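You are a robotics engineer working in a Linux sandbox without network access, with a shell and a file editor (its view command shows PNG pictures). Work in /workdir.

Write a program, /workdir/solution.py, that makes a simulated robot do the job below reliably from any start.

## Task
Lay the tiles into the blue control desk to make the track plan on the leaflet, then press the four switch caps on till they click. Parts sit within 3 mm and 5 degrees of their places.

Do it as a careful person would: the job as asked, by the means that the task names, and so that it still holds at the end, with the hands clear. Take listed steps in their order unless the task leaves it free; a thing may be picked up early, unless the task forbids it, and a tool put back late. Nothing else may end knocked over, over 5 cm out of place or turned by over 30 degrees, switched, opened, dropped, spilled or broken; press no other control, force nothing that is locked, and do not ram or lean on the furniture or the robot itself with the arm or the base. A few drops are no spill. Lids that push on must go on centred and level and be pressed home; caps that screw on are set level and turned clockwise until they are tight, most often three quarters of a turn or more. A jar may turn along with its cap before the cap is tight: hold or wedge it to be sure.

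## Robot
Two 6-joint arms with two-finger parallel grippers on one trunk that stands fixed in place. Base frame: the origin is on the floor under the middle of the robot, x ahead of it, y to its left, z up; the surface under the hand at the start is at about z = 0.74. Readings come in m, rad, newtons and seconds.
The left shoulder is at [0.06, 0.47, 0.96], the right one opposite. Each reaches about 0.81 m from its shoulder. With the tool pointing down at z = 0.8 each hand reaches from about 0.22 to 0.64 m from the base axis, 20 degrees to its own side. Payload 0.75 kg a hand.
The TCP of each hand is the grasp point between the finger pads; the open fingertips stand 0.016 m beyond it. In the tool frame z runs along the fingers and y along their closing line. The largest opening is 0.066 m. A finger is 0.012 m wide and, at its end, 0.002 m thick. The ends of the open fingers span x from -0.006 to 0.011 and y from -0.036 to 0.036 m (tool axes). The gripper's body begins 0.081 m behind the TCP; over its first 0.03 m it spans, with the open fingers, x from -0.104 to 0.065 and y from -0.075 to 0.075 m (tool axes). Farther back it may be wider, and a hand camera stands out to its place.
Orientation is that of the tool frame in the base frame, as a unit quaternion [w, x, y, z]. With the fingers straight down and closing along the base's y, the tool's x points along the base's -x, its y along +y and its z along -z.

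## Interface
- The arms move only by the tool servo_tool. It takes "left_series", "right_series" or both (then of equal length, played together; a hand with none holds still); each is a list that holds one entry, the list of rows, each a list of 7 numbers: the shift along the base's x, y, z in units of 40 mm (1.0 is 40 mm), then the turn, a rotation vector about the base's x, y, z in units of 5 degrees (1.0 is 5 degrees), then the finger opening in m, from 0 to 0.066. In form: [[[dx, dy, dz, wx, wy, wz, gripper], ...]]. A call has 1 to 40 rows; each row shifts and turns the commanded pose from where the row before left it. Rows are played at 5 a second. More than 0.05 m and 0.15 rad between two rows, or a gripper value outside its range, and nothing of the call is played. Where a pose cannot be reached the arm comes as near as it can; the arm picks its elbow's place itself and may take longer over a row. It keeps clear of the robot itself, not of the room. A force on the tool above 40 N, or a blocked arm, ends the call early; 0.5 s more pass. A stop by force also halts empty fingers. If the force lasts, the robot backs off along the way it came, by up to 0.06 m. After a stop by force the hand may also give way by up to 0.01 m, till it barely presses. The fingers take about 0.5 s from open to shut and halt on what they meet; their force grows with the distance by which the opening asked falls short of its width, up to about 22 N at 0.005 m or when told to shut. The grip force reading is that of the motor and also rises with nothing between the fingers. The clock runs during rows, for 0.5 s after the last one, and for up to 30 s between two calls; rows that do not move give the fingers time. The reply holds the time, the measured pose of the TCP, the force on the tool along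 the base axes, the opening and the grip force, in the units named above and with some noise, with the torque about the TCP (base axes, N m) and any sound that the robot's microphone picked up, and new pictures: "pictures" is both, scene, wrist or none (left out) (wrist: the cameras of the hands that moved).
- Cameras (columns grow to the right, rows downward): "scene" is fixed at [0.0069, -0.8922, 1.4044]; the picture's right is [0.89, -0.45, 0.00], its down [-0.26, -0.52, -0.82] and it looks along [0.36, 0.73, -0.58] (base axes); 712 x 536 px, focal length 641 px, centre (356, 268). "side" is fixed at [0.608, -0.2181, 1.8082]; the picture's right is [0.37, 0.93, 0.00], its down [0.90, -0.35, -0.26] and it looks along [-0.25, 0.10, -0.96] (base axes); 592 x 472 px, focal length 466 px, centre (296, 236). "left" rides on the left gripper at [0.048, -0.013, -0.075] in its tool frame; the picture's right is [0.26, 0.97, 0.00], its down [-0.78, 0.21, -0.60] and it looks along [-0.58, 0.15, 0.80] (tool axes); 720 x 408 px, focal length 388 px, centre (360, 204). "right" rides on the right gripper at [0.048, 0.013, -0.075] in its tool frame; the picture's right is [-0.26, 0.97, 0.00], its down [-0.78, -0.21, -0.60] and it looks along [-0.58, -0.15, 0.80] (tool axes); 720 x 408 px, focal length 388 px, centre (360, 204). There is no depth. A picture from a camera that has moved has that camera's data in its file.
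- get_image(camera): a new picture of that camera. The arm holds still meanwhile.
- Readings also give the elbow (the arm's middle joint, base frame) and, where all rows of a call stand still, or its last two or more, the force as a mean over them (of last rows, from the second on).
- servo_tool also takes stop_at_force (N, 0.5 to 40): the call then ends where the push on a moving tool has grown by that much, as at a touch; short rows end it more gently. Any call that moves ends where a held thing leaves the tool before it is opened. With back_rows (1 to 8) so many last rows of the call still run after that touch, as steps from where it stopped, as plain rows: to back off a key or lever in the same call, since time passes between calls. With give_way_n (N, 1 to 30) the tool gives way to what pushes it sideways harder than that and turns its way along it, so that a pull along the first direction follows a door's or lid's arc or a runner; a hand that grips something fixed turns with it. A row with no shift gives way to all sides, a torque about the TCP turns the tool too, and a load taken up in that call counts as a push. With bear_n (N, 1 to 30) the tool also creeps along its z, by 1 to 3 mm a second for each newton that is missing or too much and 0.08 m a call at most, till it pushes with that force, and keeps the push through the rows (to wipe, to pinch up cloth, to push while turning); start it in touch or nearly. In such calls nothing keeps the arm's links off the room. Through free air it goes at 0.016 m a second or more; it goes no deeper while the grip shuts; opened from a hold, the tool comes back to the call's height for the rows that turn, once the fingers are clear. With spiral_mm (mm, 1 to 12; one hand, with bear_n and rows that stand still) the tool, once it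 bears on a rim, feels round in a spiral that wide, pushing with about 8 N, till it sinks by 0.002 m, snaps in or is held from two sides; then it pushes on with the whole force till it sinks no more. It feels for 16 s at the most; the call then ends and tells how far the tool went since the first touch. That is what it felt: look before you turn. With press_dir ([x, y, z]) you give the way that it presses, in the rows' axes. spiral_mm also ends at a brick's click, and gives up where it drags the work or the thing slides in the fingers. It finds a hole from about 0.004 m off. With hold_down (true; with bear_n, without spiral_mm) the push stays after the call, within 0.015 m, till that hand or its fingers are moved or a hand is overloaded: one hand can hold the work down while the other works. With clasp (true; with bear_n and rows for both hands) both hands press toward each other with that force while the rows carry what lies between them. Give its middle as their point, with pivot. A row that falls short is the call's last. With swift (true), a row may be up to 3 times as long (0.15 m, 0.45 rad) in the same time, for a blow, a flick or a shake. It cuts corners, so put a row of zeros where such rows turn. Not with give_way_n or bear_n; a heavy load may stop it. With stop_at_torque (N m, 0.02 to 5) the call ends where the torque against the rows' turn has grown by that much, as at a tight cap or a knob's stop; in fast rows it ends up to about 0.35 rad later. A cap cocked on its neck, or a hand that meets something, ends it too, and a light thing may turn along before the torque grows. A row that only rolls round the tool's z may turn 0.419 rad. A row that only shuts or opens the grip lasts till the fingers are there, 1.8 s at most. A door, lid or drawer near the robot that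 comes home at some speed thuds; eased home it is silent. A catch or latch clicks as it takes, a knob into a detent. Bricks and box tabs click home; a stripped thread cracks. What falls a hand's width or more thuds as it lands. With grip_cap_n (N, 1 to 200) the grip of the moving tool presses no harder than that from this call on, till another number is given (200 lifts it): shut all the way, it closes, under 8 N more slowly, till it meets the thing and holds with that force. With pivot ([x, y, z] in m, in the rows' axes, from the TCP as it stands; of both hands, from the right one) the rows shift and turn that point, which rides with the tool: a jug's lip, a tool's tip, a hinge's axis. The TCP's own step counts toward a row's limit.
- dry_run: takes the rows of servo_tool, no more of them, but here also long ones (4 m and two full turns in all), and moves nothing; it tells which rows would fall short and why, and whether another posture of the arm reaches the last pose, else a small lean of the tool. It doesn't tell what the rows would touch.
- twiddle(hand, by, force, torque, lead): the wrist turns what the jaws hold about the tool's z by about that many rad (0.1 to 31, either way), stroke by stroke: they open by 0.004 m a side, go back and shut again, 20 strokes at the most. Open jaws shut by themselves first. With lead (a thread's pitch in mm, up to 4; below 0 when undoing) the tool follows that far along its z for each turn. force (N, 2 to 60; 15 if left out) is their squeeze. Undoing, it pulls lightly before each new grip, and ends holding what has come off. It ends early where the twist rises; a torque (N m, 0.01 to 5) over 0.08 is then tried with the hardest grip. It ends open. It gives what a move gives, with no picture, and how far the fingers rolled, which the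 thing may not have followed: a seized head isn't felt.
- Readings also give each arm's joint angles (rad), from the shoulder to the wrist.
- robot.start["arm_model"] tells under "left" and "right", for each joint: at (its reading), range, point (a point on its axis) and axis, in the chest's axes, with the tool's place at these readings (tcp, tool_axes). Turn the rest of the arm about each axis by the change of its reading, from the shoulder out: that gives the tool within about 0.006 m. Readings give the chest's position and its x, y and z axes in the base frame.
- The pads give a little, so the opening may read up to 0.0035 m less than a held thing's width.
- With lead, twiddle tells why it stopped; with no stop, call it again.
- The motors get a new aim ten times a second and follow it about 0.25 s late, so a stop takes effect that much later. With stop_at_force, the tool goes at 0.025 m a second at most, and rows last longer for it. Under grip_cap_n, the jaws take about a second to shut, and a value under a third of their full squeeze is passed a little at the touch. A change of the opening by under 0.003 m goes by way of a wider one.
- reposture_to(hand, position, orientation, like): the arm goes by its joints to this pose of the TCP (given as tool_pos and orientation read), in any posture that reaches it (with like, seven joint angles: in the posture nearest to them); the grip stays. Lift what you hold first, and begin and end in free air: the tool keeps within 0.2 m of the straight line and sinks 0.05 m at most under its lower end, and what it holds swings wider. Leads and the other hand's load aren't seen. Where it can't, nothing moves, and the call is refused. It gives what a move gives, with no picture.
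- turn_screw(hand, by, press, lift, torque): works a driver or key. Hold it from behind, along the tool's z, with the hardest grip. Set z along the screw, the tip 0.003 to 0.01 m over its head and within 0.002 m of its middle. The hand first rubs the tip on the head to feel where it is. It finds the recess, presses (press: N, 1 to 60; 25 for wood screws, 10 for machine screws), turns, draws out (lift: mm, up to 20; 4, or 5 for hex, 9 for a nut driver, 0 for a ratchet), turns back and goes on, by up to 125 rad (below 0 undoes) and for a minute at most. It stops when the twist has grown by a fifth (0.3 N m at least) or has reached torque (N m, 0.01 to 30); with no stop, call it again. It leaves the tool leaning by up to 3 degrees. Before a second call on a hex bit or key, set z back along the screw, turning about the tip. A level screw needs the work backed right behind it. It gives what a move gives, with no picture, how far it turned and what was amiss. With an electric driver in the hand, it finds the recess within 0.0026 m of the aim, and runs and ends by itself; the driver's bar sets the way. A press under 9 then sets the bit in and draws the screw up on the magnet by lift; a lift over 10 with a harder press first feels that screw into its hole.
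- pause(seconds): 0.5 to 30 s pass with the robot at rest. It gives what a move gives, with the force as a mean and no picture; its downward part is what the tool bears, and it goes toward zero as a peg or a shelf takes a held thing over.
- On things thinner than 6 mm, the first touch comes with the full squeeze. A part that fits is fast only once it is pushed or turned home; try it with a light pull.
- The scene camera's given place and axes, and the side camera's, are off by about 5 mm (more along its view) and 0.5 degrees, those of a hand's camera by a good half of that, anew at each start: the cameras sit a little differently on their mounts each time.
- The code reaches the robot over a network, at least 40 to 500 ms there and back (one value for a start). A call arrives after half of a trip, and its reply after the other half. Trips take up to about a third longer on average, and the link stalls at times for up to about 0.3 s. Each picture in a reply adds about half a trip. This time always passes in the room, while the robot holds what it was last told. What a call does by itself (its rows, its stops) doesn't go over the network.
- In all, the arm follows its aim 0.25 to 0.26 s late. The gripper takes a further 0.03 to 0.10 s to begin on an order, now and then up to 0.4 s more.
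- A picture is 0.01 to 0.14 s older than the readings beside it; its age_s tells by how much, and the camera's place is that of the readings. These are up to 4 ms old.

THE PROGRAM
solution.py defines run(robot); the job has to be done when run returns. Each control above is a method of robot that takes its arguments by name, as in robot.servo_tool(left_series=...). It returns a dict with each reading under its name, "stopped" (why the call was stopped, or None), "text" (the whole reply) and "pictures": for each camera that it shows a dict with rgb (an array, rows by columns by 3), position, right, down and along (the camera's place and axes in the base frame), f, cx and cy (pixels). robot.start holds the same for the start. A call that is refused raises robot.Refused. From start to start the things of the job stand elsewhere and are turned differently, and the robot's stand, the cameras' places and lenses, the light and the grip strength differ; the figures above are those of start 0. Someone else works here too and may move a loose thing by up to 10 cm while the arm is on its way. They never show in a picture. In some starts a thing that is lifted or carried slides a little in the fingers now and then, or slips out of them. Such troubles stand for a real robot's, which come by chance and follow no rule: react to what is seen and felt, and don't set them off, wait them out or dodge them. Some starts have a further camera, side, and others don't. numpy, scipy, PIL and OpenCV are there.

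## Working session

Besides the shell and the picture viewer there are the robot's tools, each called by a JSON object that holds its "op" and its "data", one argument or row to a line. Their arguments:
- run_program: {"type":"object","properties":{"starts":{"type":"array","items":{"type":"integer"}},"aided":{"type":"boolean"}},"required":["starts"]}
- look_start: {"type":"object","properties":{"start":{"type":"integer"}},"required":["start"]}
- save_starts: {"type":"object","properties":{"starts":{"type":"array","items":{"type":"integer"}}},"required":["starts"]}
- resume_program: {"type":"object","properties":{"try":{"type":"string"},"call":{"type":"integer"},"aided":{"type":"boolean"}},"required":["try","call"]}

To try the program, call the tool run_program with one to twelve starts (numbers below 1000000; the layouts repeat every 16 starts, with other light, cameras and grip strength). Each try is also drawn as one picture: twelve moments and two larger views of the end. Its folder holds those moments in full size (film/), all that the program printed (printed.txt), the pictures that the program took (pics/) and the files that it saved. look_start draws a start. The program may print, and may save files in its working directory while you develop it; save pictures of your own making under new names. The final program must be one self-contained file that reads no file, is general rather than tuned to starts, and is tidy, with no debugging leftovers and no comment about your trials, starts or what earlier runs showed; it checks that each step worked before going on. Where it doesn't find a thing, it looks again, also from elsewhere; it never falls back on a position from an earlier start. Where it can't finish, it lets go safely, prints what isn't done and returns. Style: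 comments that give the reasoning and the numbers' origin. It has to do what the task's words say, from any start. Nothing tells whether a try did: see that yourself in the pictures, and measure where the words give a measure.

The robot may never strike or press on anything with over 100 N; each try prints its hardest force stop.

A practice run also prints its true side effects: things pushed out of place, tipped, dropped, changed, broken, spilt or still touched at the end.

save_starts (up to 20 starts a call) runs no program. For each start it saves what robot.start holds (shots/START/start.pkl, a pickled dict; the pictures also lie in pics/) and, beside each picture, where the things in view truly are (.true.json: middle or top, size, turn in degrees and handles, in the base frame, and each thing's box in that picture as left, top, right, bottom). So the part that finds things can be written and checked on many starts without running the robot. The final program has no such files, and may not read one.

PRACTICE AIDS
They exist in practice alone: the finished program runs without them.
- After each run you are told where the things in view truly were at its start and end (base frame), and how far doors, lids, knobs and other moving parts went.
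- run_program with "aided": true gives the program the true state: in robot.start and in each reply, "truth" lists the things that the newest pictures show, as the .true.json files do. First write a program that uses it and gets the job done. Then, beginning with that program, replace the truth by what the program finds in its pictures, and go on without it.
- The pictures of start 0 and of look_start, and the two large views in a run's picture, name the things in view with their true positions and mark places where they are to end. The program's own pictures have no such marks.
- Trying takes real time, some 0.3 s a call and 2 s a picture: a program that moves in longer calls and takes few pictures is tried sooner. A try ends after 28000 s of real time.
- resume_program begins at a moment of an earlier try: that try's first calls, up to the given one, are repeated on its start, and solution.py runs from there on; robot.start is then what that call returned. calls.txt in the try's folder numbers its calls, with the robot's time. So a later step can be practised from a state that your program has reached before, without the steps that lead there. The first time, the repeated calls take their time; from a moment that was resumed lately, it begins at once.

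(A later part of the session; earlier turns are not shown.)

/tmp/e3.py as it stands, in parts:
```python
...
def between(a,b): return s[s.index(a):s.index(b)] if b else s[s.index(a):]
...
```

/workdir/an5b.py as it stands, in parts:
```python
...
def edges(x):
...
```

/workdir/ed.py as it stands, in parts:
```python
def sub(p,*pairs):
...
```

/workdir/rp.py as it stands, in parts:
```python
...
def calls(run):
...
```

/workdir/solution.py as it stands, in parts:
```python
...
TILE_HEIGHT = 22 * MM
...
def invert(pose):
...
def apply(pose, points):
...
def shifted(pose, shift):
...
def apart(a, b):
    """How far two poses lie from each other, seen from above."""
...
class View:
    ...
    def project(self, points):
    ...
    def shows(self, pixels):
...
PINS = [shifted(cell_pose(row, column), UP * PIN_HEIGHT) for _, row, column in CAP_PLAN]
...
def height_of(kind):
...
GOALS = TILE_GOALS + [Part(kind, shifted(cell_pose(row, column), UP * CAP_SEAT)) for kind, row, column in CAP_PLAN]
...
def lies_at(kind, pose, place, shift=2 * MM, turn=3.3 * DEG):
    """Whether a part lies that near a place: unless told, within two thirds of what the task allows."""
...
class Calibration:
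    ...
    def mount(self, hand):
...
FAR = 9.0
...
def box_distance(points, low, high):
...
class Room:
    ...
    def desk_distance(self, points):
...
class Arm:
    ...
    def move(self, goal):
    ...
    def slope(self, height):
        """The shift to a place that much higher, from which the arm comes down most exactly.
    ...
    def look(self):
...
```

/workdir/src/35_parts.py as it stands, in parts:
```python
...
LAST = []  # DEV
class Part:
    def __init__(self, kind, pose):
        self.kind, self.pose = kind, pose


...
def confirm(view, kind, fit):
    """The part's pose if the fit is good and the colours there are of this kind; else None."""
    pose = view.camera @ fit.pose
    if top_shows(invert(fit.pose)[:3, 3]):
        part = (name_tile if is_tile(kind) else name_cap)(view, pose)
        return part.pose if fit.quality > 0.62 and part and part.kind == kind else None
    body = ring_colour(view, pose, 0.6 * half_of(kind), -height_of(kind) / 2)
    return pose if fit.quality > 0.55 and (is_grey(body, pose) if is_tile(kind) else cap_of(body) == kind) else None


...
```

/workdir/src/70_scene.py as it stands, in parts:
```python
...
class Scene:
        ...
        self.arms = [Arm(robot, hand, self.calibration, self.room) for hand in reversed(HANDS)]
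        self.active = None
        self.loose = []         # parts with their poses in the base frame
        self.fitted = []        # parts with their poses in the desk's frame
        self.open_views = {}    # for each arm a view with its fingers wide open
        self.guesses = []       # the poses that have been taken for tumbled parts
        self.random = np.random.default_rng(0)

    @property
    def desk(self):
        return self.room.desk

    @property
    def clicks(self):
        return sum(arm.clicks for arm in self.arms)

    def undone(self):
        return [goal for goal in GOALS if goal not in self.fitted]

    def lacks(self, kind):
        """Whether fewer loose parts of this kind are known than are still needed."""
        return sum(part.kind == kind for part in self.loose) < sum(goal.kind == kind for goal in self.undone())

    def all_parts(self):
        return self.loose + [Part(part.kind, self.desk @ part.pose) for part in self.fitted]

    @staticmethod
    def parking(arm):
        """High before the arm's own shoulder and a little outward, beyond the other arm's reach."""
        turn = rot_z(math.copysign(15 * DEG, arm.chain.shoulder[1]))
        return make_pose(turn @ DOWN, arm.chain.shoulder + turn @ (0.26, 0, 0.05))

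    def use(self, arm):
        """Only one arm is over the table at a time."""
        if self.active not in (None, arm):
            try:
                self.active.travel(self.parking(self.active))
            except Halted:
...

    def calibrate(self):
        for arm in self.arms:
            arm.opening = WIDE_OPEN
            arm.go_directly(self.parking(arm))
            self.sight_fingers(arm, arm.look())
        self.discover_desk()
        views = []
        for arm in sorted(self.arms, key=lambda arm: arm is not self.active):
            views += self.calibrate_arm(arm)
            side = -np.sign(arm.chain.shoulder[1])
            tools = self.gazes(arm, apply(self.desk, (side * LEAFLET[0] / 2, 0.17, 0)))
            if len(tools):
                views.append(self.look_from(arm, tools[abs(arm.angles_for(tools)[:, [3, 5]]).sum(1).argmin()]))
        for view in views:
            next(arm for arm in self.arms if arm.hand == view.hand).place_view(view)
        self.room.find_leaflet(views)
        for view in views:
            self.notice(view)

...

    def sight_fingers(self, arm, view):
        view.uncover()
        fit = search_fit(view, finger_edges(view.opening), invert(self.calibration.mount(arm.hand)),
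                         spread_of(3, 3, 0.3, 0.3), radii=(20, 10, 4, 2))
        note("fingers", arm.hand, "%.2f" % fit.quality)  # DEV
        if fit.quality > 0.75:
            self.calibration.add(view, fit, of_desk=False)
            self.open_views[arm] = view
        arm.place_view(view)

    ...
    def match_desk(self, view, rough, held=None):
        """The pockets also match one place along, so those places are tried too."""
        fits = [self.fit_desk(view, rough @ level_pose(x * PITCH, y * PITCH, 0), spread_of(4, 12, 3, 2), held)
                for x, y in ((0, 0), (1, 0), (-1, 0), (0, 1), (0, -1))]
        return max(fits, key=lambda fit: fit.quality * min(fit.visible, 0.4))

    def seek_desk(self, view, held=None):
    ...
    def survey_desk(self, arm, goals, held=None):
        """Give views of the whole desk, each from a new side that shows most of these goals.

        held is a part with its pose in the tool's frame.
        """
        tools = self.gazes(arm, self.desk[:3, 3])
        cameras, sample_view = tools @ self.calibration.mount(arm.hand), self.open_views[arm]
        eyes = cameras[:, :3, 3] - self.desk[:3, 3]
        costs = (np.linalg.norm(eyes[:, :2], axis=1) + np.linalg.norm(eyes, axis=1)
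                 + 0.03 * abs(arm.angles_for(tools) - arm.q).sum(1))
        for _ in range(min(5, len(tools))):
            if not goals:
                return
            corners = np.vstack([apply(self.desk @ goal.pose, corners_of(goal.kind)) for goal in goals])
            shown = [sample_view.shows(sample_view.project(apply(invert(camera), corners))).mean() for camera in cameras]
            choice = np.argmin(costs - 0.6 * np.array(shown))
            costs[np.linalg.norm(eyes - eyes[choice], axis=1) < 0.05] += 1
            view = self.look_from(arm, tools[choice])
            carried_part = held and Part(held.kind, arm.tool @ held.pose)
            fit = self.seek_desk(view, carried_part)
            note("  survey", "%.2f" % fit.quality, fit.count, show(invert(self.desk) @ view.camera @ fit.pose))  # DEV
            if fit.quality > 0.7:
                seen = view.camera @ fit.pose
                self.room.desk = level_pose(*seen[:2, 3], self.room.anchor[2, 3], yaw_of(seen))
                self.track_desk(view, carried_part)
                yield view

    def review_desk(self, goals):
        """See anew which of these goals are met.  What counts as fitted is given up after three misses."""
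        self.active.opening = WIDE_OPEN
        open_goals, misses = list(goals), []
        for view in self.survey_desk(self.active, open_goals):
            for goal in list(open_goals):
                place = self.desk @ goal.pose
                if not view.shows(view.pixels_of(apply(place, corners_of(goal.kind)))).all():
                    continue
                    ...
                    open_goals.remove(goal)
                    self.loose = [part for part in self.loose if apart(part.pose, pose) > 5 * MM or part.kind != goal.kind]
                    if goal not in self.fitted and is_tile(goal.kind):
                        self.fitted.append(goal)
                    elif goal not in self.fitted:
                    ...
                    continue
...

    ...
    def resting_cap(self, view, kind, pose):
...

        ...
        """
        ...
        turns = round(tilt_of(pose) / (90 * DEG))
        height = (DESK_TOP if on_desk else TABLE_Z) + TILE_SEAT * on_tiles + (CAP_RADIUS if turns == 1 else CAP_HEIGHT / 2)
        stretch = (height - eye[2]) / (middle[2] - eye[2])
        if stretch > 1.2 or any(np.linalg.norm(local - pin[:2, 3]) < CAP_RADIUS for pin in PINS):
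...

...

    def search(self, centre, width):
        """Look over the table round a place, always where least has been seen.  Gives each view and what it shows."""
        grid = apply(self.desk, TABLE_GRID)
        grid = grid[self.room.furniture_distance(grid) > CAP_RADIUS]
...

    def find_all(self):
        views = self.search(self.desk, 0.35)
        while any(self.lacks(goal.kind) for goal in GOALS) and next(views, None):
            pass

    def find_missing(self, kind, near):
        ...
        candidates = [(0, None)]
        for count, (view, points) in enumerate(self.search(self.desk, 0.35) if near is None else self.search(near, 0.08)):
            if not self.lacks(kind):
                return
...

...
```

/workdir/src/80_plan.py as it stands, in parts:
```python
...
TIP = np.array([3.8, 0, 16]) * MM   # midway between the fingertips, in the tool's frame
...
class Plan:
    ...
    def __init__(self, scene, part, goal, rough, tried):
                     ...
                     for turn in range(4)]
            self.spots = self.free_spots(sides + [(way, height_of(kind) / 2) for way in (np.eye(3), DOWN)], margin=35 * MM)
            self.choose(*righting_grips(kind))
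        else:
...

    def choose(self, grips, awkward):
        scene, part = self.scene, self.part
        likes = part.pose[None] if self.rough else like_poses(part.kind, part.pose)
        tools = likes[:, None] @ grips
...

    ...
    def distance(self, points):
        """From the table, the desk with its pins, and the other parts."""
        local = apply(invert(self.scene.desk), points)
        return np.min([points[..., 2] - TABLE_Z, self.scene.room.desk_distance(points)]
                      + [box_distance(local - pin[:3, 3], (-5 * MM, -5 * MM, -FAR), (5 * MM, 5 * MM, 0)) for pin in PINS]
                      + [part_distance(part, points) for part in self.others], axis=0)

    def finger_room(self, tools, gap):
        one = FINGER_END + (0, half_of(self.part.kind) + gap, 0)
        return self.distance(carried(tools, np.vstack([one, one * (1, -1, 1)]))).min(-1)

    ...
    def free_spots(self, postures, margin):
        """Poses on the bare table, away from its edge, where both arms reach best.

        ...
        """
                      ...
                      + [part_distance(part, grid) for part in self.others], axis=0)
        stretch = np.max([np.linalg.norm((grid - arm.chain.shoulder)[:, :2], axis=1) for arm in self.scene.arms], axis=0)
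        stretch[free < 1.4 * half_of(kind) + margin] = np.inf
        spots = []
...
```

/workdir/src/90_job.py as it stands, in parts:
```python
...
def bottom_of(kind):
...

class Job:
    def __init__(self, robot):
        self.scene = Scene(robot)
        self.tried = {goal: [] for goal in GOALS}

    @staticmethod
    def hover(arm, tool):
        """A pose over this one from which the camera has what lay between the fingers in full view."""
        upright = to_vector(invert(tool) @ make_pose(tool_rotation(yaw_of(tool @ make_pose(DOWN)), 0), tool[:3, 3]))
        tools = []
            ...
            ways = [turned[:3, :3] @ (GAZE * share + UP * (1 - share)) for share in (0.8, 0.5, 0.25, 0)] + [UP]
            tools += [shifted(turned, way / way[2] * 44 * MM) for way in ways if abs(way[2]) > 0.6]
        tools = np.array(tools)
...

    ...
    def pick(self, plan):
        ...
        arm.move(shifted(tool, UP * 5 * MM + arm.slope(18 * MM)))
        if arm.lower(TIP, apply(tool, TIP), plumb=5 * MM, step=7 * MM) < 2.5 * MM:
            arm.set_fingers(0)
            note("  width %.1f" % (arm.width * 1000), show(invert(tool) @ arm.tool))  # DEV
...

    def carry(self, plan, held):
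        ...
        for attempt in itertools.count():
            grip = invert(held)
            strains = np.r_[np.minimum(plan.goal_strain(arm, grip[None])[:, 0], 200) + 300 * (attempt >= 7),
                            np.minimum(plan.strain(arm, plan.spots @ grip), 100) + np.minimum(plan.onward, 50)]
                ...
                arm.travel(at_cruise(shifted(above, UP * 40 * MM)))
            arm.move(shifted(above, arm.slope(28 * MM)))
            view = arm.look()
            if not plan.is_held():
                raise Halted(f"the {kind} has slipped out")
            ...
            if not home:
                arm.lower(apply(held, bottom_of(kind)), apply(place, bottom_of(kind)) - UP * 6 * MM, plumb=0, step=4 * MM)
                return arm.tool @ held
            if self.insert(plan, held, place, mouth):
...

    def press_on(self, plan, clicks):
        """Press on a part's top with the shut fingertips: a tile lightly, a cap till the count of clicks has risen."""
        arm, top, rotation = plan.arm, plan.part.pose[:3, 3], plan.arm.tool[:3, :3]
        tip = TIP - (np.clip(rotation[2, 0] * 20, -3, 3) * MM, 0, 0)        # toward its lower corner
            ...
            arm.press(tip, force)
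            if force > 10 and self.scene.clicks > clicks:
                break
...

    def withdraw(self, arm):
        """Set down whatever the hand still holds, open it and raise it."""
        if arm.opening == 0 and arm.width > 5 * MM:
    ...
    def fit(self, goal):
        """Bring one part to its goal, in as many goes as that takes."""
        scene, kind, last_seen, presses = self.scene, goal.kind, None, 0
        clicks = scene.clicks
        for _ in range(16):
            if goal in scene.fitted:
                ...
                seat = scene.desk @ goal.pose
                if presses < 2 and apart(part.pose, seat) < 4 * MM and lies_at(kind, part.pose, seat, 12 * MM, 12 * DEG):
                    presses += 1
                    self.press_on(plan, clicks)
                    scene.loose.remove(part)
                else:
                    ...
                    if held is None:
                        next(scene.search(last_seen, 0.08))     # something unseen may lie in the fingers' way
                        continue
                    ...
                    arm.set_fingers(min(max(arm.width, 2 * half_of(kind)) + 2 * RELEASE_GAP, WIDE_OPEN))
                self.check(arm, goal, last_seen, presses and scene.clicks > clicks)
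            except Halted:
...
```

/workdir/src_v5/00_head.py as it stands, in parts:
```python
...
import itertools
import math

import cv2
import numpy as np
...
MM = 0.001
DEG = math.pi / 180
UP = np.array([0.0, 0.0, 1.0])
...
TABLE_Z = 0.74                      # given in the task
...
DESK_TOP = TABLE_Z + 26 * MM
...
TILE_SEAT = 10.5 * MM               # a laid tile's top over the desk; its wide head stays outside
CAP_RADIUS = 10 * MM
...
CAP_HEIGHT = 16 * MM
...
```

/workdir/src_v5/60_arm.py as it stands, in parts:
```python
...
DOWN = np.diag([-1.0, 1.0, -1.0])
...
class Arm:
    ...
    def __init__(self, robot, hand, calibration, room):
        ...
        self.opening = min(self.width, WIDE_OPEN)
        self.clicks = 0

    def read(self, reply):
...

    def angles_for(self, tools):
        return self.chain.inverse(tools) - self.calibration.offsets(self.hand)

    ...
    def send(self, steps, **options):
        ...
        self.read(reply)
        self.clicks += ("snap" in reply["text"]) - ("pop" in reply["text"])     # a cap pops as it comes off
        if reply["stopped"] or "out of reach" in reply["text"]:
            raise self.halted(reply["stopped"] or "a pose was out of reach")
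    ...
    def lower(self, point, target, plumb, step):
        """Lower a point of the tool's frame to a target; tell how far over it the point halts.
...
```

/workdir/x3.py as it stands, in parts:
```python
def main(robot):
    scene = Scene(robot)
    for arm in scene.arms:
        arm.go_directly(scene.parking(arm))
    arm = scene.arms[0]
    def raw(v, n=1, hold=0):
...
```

```bash
cd /workdir && export OMP_NUM_THREADS=1 OPENBLAS_NUM_THREADS=1 && python3 - <<'EOF'
from ed import sub
sub('00_head.py',("import math\n","import math\nimport re\n"))
sub('60_arm.py',("        self.clicks = 0\n","        self.sounds = []\n"),
("""        self.clicks += ("snap" in reply["text"]) - ("pop" in reply["text"])     # a cap pops as it comes off
""","""        self.sounds += re.findall("snap|pop", reply["text"].partition("heard:")[2])
"""),
("""    def angles_for(self, tools):
""","""    @property
    def has_clicked(self):
        \"\"\"A cap snaps as its catch takes, and pops if it comes off again.\"\"\"
        return self.sounds[-1:] == ["snap"]

    def angles_for(self, tools):
"""))
sub('70_scene.py',("""    @property
    def clicks(self):
        return sum(arm.clicks for arm in self.arms)

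""",""),
("""        cameras, sample_view = tools @ self.calibration.mount(arm.hand), self.open_views[arm]
""","""        cameras, frame = tools @ self.calibration.mount(arm.hand), self.open_views[arm]
"""),
("[sample_view.shows(sample_view.project(","[frame.shows(frame.project("),
("""                    self.loose = [part for part in self.loose if apart(part.pose, pose) > 5 * MM or part.kind != goal.kind]
""","""                    self.loose = [part for part in self.loose
                                  if part.kind != goal.kind or apart(part.pose, pose) > 5 * MM]
"""),
("""        height = (DESK_TOP if on_desk else TABLE_Z) + TILE_SEAT * on_tiles + (CAP_RADIUS if turns == 1 else CAP_HEIGHT / 2)
""","""        ground = (DESK_TOP if on_desk else TABLE_Z) + TILE_SEAT * on_tiles
        height = ground + (CAP_RADIUS if turns == 1 else CAP_HEIGHT / 2)
"""),
("""        for count, (view, points) in enumerate(self.search(self.desk, 0.35) if near is None else self.search(near, 0.08)):
""","""        for count, (view, points) in enumerate(self.search(near)):
"""),
("""    def search(self, centre, width):
        \"\"\"Look over the table round a place, always where least has been seen.  Gives each view and what it shows.\"\"\"
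""","""    def search(self, near=None):
        \"\"\"Look over the table, or first round a place, always where least has been seen.

        Gives each view and the points of the table that it shows.
        \"\"\"
        centre, width = (self.desk, 0.35) if near is None else (near, 0.08)
"""),
("        views = self.search(self.desk, 0.35)\n","        views = self.search()\n"))
sub('80_plan.py',("""            self.spots = self.free_spots(sides + [(way, height_of(kind) / 2) for way in (np.eye(3), DOWN)], margin=35 * MM)
""","""            ends = [(rotation, height_of(kind) / 2) for rotation in (np.eye(3), DOWN)]
            self.spots = self.free_spots(sides + ends, margin=35 * MM)
"""),
("""        local = apply(invert(self.scene.desk), points)
        return np.min([points[..., 2] - TABLE_Z, self.scene.room.desk_distance(points)]
                      + [box_distance(local - pin[:3, 3], (-5 * MM, -5 * MM, -FAR), (5 * MM, 5 * MM, 0)) for pin in PINS]
""","""        local, stem = apply(invert(self.scene.desk), points), ((-5 * MM, -5 * MM, -FAR), (5 * MM, 5 * MM, 0))
        return np.min([points[..., 2] - TABLE_Z, self.scene.room.desk_distance(points)]
                      + [box_distance(local - pin[:3, 3], *stem) for pin in PINS]
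"""),
("""        stretch = np.max([np.linalg.norm((grid - arm.chain.shoulder)[:, :2], axis=1) for arm in self.scene.arms], axis=0)
""","""        stretch = np.max([np.hypot(*(grid - arm.chain.shoulder).T[:2]) for arm in self.scene.arms], axis=0)
"""))
sub('90_job.py',("""        self.tried = {goal: [] for goal in GOALS}
""","""        # For each goal, the tool's poses that have been tried and what was heard meanwhile.
        self.tried = {goal: [] for goal in GOALS}
        self.sounds = {goal: [] for goal in GOALS}
"""),
("""                arm.lower(apply(held, bottom_of(kind)), apply(place, bottom_of(kind)) - UP * 6 * MM, plumb=0, step=4 * MM)
""","""                under_table = apply(place, bottom_of(kind)) - UP * 6 * MM       # so that only the touch ends the way
                arm.lower(apply(held, bottom_of(kind)), under_table, plumb=0, step=4 * MM)
"""),
("""    def press_on(self, plan, clicks):
        \"\"\"Press on a part's top with the shut fingertips: a tile lightly, a cap till the count of clicks has risen.\"\"\"
""","""    @staticmethod
    def press_on(plan):
        \"\"\"Press on a part's top with the shut fingertips: a tile lightly, a cap till it has clicked.\"\"\"
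"""),
("if force > 10 and self.scene.clicks > clicks:","if force > 10 and arm.has_clicked:"),
("""        clicks = scene.clicks
""","""        for arm in scene.arms:
            arm.sounds = self.sounds[goal]
"""),
("""                if presses < 2 and apart(part.pose, seat) < 4 * MM and lies_at(kind, part.pose, seat, 12 * MM, 12 * DEG):
                    presses += 1
                    self.press_on(plan, clicks)
""","""                nearly_home = apart(part.pose, seat) < 4 * MM and lies_at(kind, part.pose, seat, 12 * MM, 12 * DEG)
                if nearly_home and presses < 2:
                    presses += 1
                    self.press_on(plan)
"""),
("next(scene.search(last_seen, 0.08))     #","next(scene.search(last_seen))       #"),
("presses and scene.clicks > clicks)","presses > 0 and arm.has_clicked)"))
EOF
./build.sh final; awk 'length>120{print FNR": "length}' solution.py; cat > un.py <<'EOF'
import ast,collections,re
src=open('solution.py').read(); t=ast.parse(src)
loads=collections.Counter([n.id for n in ast.walk(t) if isinstance(n,ast.Name) and isinstance(n.ctx,ast.Load)]+[n.attr for n in ast.walk(t) if isinstance(n,ast.Attribute) and isinstance(n.ctx,ast.Load)])
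for n in ast.walk(t):
    if isinstance(n,(ast.FunctionDef,ast.ClassDef)) and not loads[n.name] and n.name not in('run','__init__'): print('unused def',n.name)
    if isinstance(n,ast.Attribute) and isinstance(n.ctx,ast.Store) and not loads[n.attr]: print('unused attr',n.attr)
    if isinstance(n,(ast.Import,ast.ImportFrom)):
        for a in n.names:
            if not loads[a.asname or a.name]: print('unused import',a.name)
    if isinstance(n,ast.FunctionDef):
        l={m.id for m in ast.walk(n) if isinstance(m,ast.Name) and isinstance(m.ctx,ast.Load)}
        for v in {m.id for m in ast.walk(n) if isinstance(m,ast.Name) and isinstance(m.ctx,ast.Store)}|{a.arg for a in n.args.args}:
            if v not in l and v!='_': print('unused local',n.name,v)
for n in t.body:
    if isinstance(n,ast.Assign):
        for m in ast.walk(n.targets[0]):
            if isinstance(m,ast.Name) and not loads[m.id]: print('unused const',m.id)
import builtins
defined={n.id for n in ast.walk(t) if isinstance(n,ast.Name) and isinstance(n.ctx,ast.Store)}|{n.name for n in ast.walk(t) if isinstance(n,(ast.FunctionDef,ast.ClassDef,ast.ExceptHandler))}|{a.arg for a in ast.walk(t) if isinstance(a,ast.arg)}|{a.asname or a.name for a in ast.walk(t) if isinstance(a,ast.alias)}|set(dir(builtins))
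print('undefined',{n.id for n in ast.walk(t) if isinstance(n,ast.Name)}-defined)
EOF
python3 un.py; python3 -c "
from rp import *
for n,k,r,p in calls('018_start1008'):
    if 'snap' in r.get('text',''): print(repr(r['text'][-400:])); break"
```

```text
2053 solution.py
unused local withdraw self
undefined set()
"e: [2.3, 0.7, 12.9]\nright_wrist_torque: [0.12, -0.1, -0.02]\nright_gripper_width: 0.0\nright_grip_force: 20.6\nright_joint angles: [0.731, 0.789, 0.0, 1.199, 0.002, 1.258, -0.258]\nright_elbow: [0.2501, -0.3, 1.1291]\nright joints allow a turn about the tool's z of: [3.316, -2.793]\nchest position: [-0.0002, -0.0, 0.9599]\nchest axes: [[1.0, 0.0, 0.0002], [0.0, 1.0, 0.0], [-0.0002, 0.0, 1.0]]\nheard: snap"
```

```bash
cd /workdir && export OMP_NUM_THREADS=1 OPENBLAS_NUM_THREADS=1 && python3 - <<'EOF'
from ed import sub
sub('35_parts.py',('''    """The part's pose if the fit is good and the colours there are of this kind; else None."""
''','''    """The part's pose if the fit is good and the colours there are of this kind; else None.

    Shadows and neighbours of like colour can wipe out a good third of a part's edges.
    """
'''),
("""class Part:
    def __init__""",'''class Part:
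    """A tile, named after its print, or a cap, named after its colour."""

    def __init__'''))
sub('70_scene.py',('''    def calibrate(self):
        for arm in self.arms:
''','''    def calibrate(self):
        """Find the desk, calibrate both arms on it, and see where the leaflet's easel stands."""
        for arm in self.arms:
'''),
('''    def sight_fingers(self, arm, view):
''','''    def sight_fingers(self, arm, view):
        """The fingers' edges tell where the camera sits on the hand."""
'''),
('''        """The pockets also match one place along, so those places are tried too."""
''','''        """The pockets also match one place along, so those places are tried too.

        The right place has a quality over 0.9 and a wrong one under 0.6; all limits for the desk lie between.
        """
'''),
('''    def find_all(self):
''','''    def find_all(self):
        """The hands must know of every part before they reach between them."""
'''))
sub('80_plan.py',('''    def choose(self, grips, awkward):
''','''    def choose(self, grips, awkward):
        """Take the arm, turn and grip with the least strain in all, over ways with up to three spots."""
'''),
('''    def finger_room(self, tools, gap):
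''','''    def finger_room(self, tools, gap):
        """How near the fingers come to anything else when they stand that far off the part."""
'''))
sub('90_job.py',('''class Job:
    def __init__''','''class Job:
    """Fits the parts in the leaflet's order.  Each go begins and ends with a close look at the part."""

    def __init__'''),
('''        """A pose over this one from which the camera has what lay between the fingers in full view."""
''','''        """A pose two tiles' height over this one, from which what lay between the fingers is in full view."""
'''),("way / way[2] * 44 * MM","way / way[2] * 2 * TILE_HEIGHT"),
('''        if arm.lower(TIP, apply(tool, TIP), plumb=5 * MM, step=7 * MM) < 2.5 * MM:
''','''        # Fingers that halt higher than the arm's own scatter explains have landed on something.
        if arm.lower(TIP, apply(tool, TIP), plumb=5 * MM, step=7 * MM) < 2.5 * MM:
'''),
('''            grip = invert(held)
''','''            # The way is chosen anew for the grip as it truly is.  Where no pose is within the limits,
            # or after seven goes, the bounds on the strains send the part back to the table.
            grip = invert(held)
'''),
('''            arm.move(shifted(above, arm.slope(28 * MM)))
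            view = arm.look()
''','''            # Part and desk are measured in one picture, just over the place, so that the arm's errors cancel.
            arm.move(shifted(above, arm.slope(28 * MM)))
            view = arm.look()
'''),
('''    def withdraw(self, arm):
''','''    @staticmethod
    def withdraw(arm):
'''),
('''        """Bring one part to its goal, in as many goes as that takes."""
''','''        """Bring one part to its goal.

        A go either carries the part or, if it lies all but home, presses it.  A tile takes one or two
        goes as a rule, a cap one more, and a part that has fallen on its top three more.
        """
'''))
EOF
./build.sh final; awk 'length>120{print FNR": "length}' solution.py; python3 un.py; grep -n -i -E "note\(|DEV|LAST|start [0-9]|run [0-9]|trial|debug" solution.py | head; cp -r src src_v6
```

```text
2077 solution.py
undefined set()
936:    """A call ended before its last row."""
953:    The robot takes steps from its last aim, and the joints trail that aim by a sag, which
982:        """The torques tell the slack, but for the first and last joint, whose friction is lost in the noise."""
1072:    def swing(self, first, last, pull, lift):
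1074:        heights = [self.calibration.tool(self.hand, q)[2, 3] for q in (first, last)]
1076:        for share in np.linspace(0, 1, math.ceil(abs(last - first).max() / 0.06) + 2)[1:]:
1078:            q = first + (last - first) * share + np.array([0, 0, 1, 0, 0, 0]) * pull * bump
1147:        The way slopes but for its last stretch, which is plumb.  It ends where a touch is
1592:        """A part that is not where it was last seen may have been moved, or have fallen, even into its place."""
2015:        scene, kind, last_seen, presses = self.scene, goal.kind, None, 0
```

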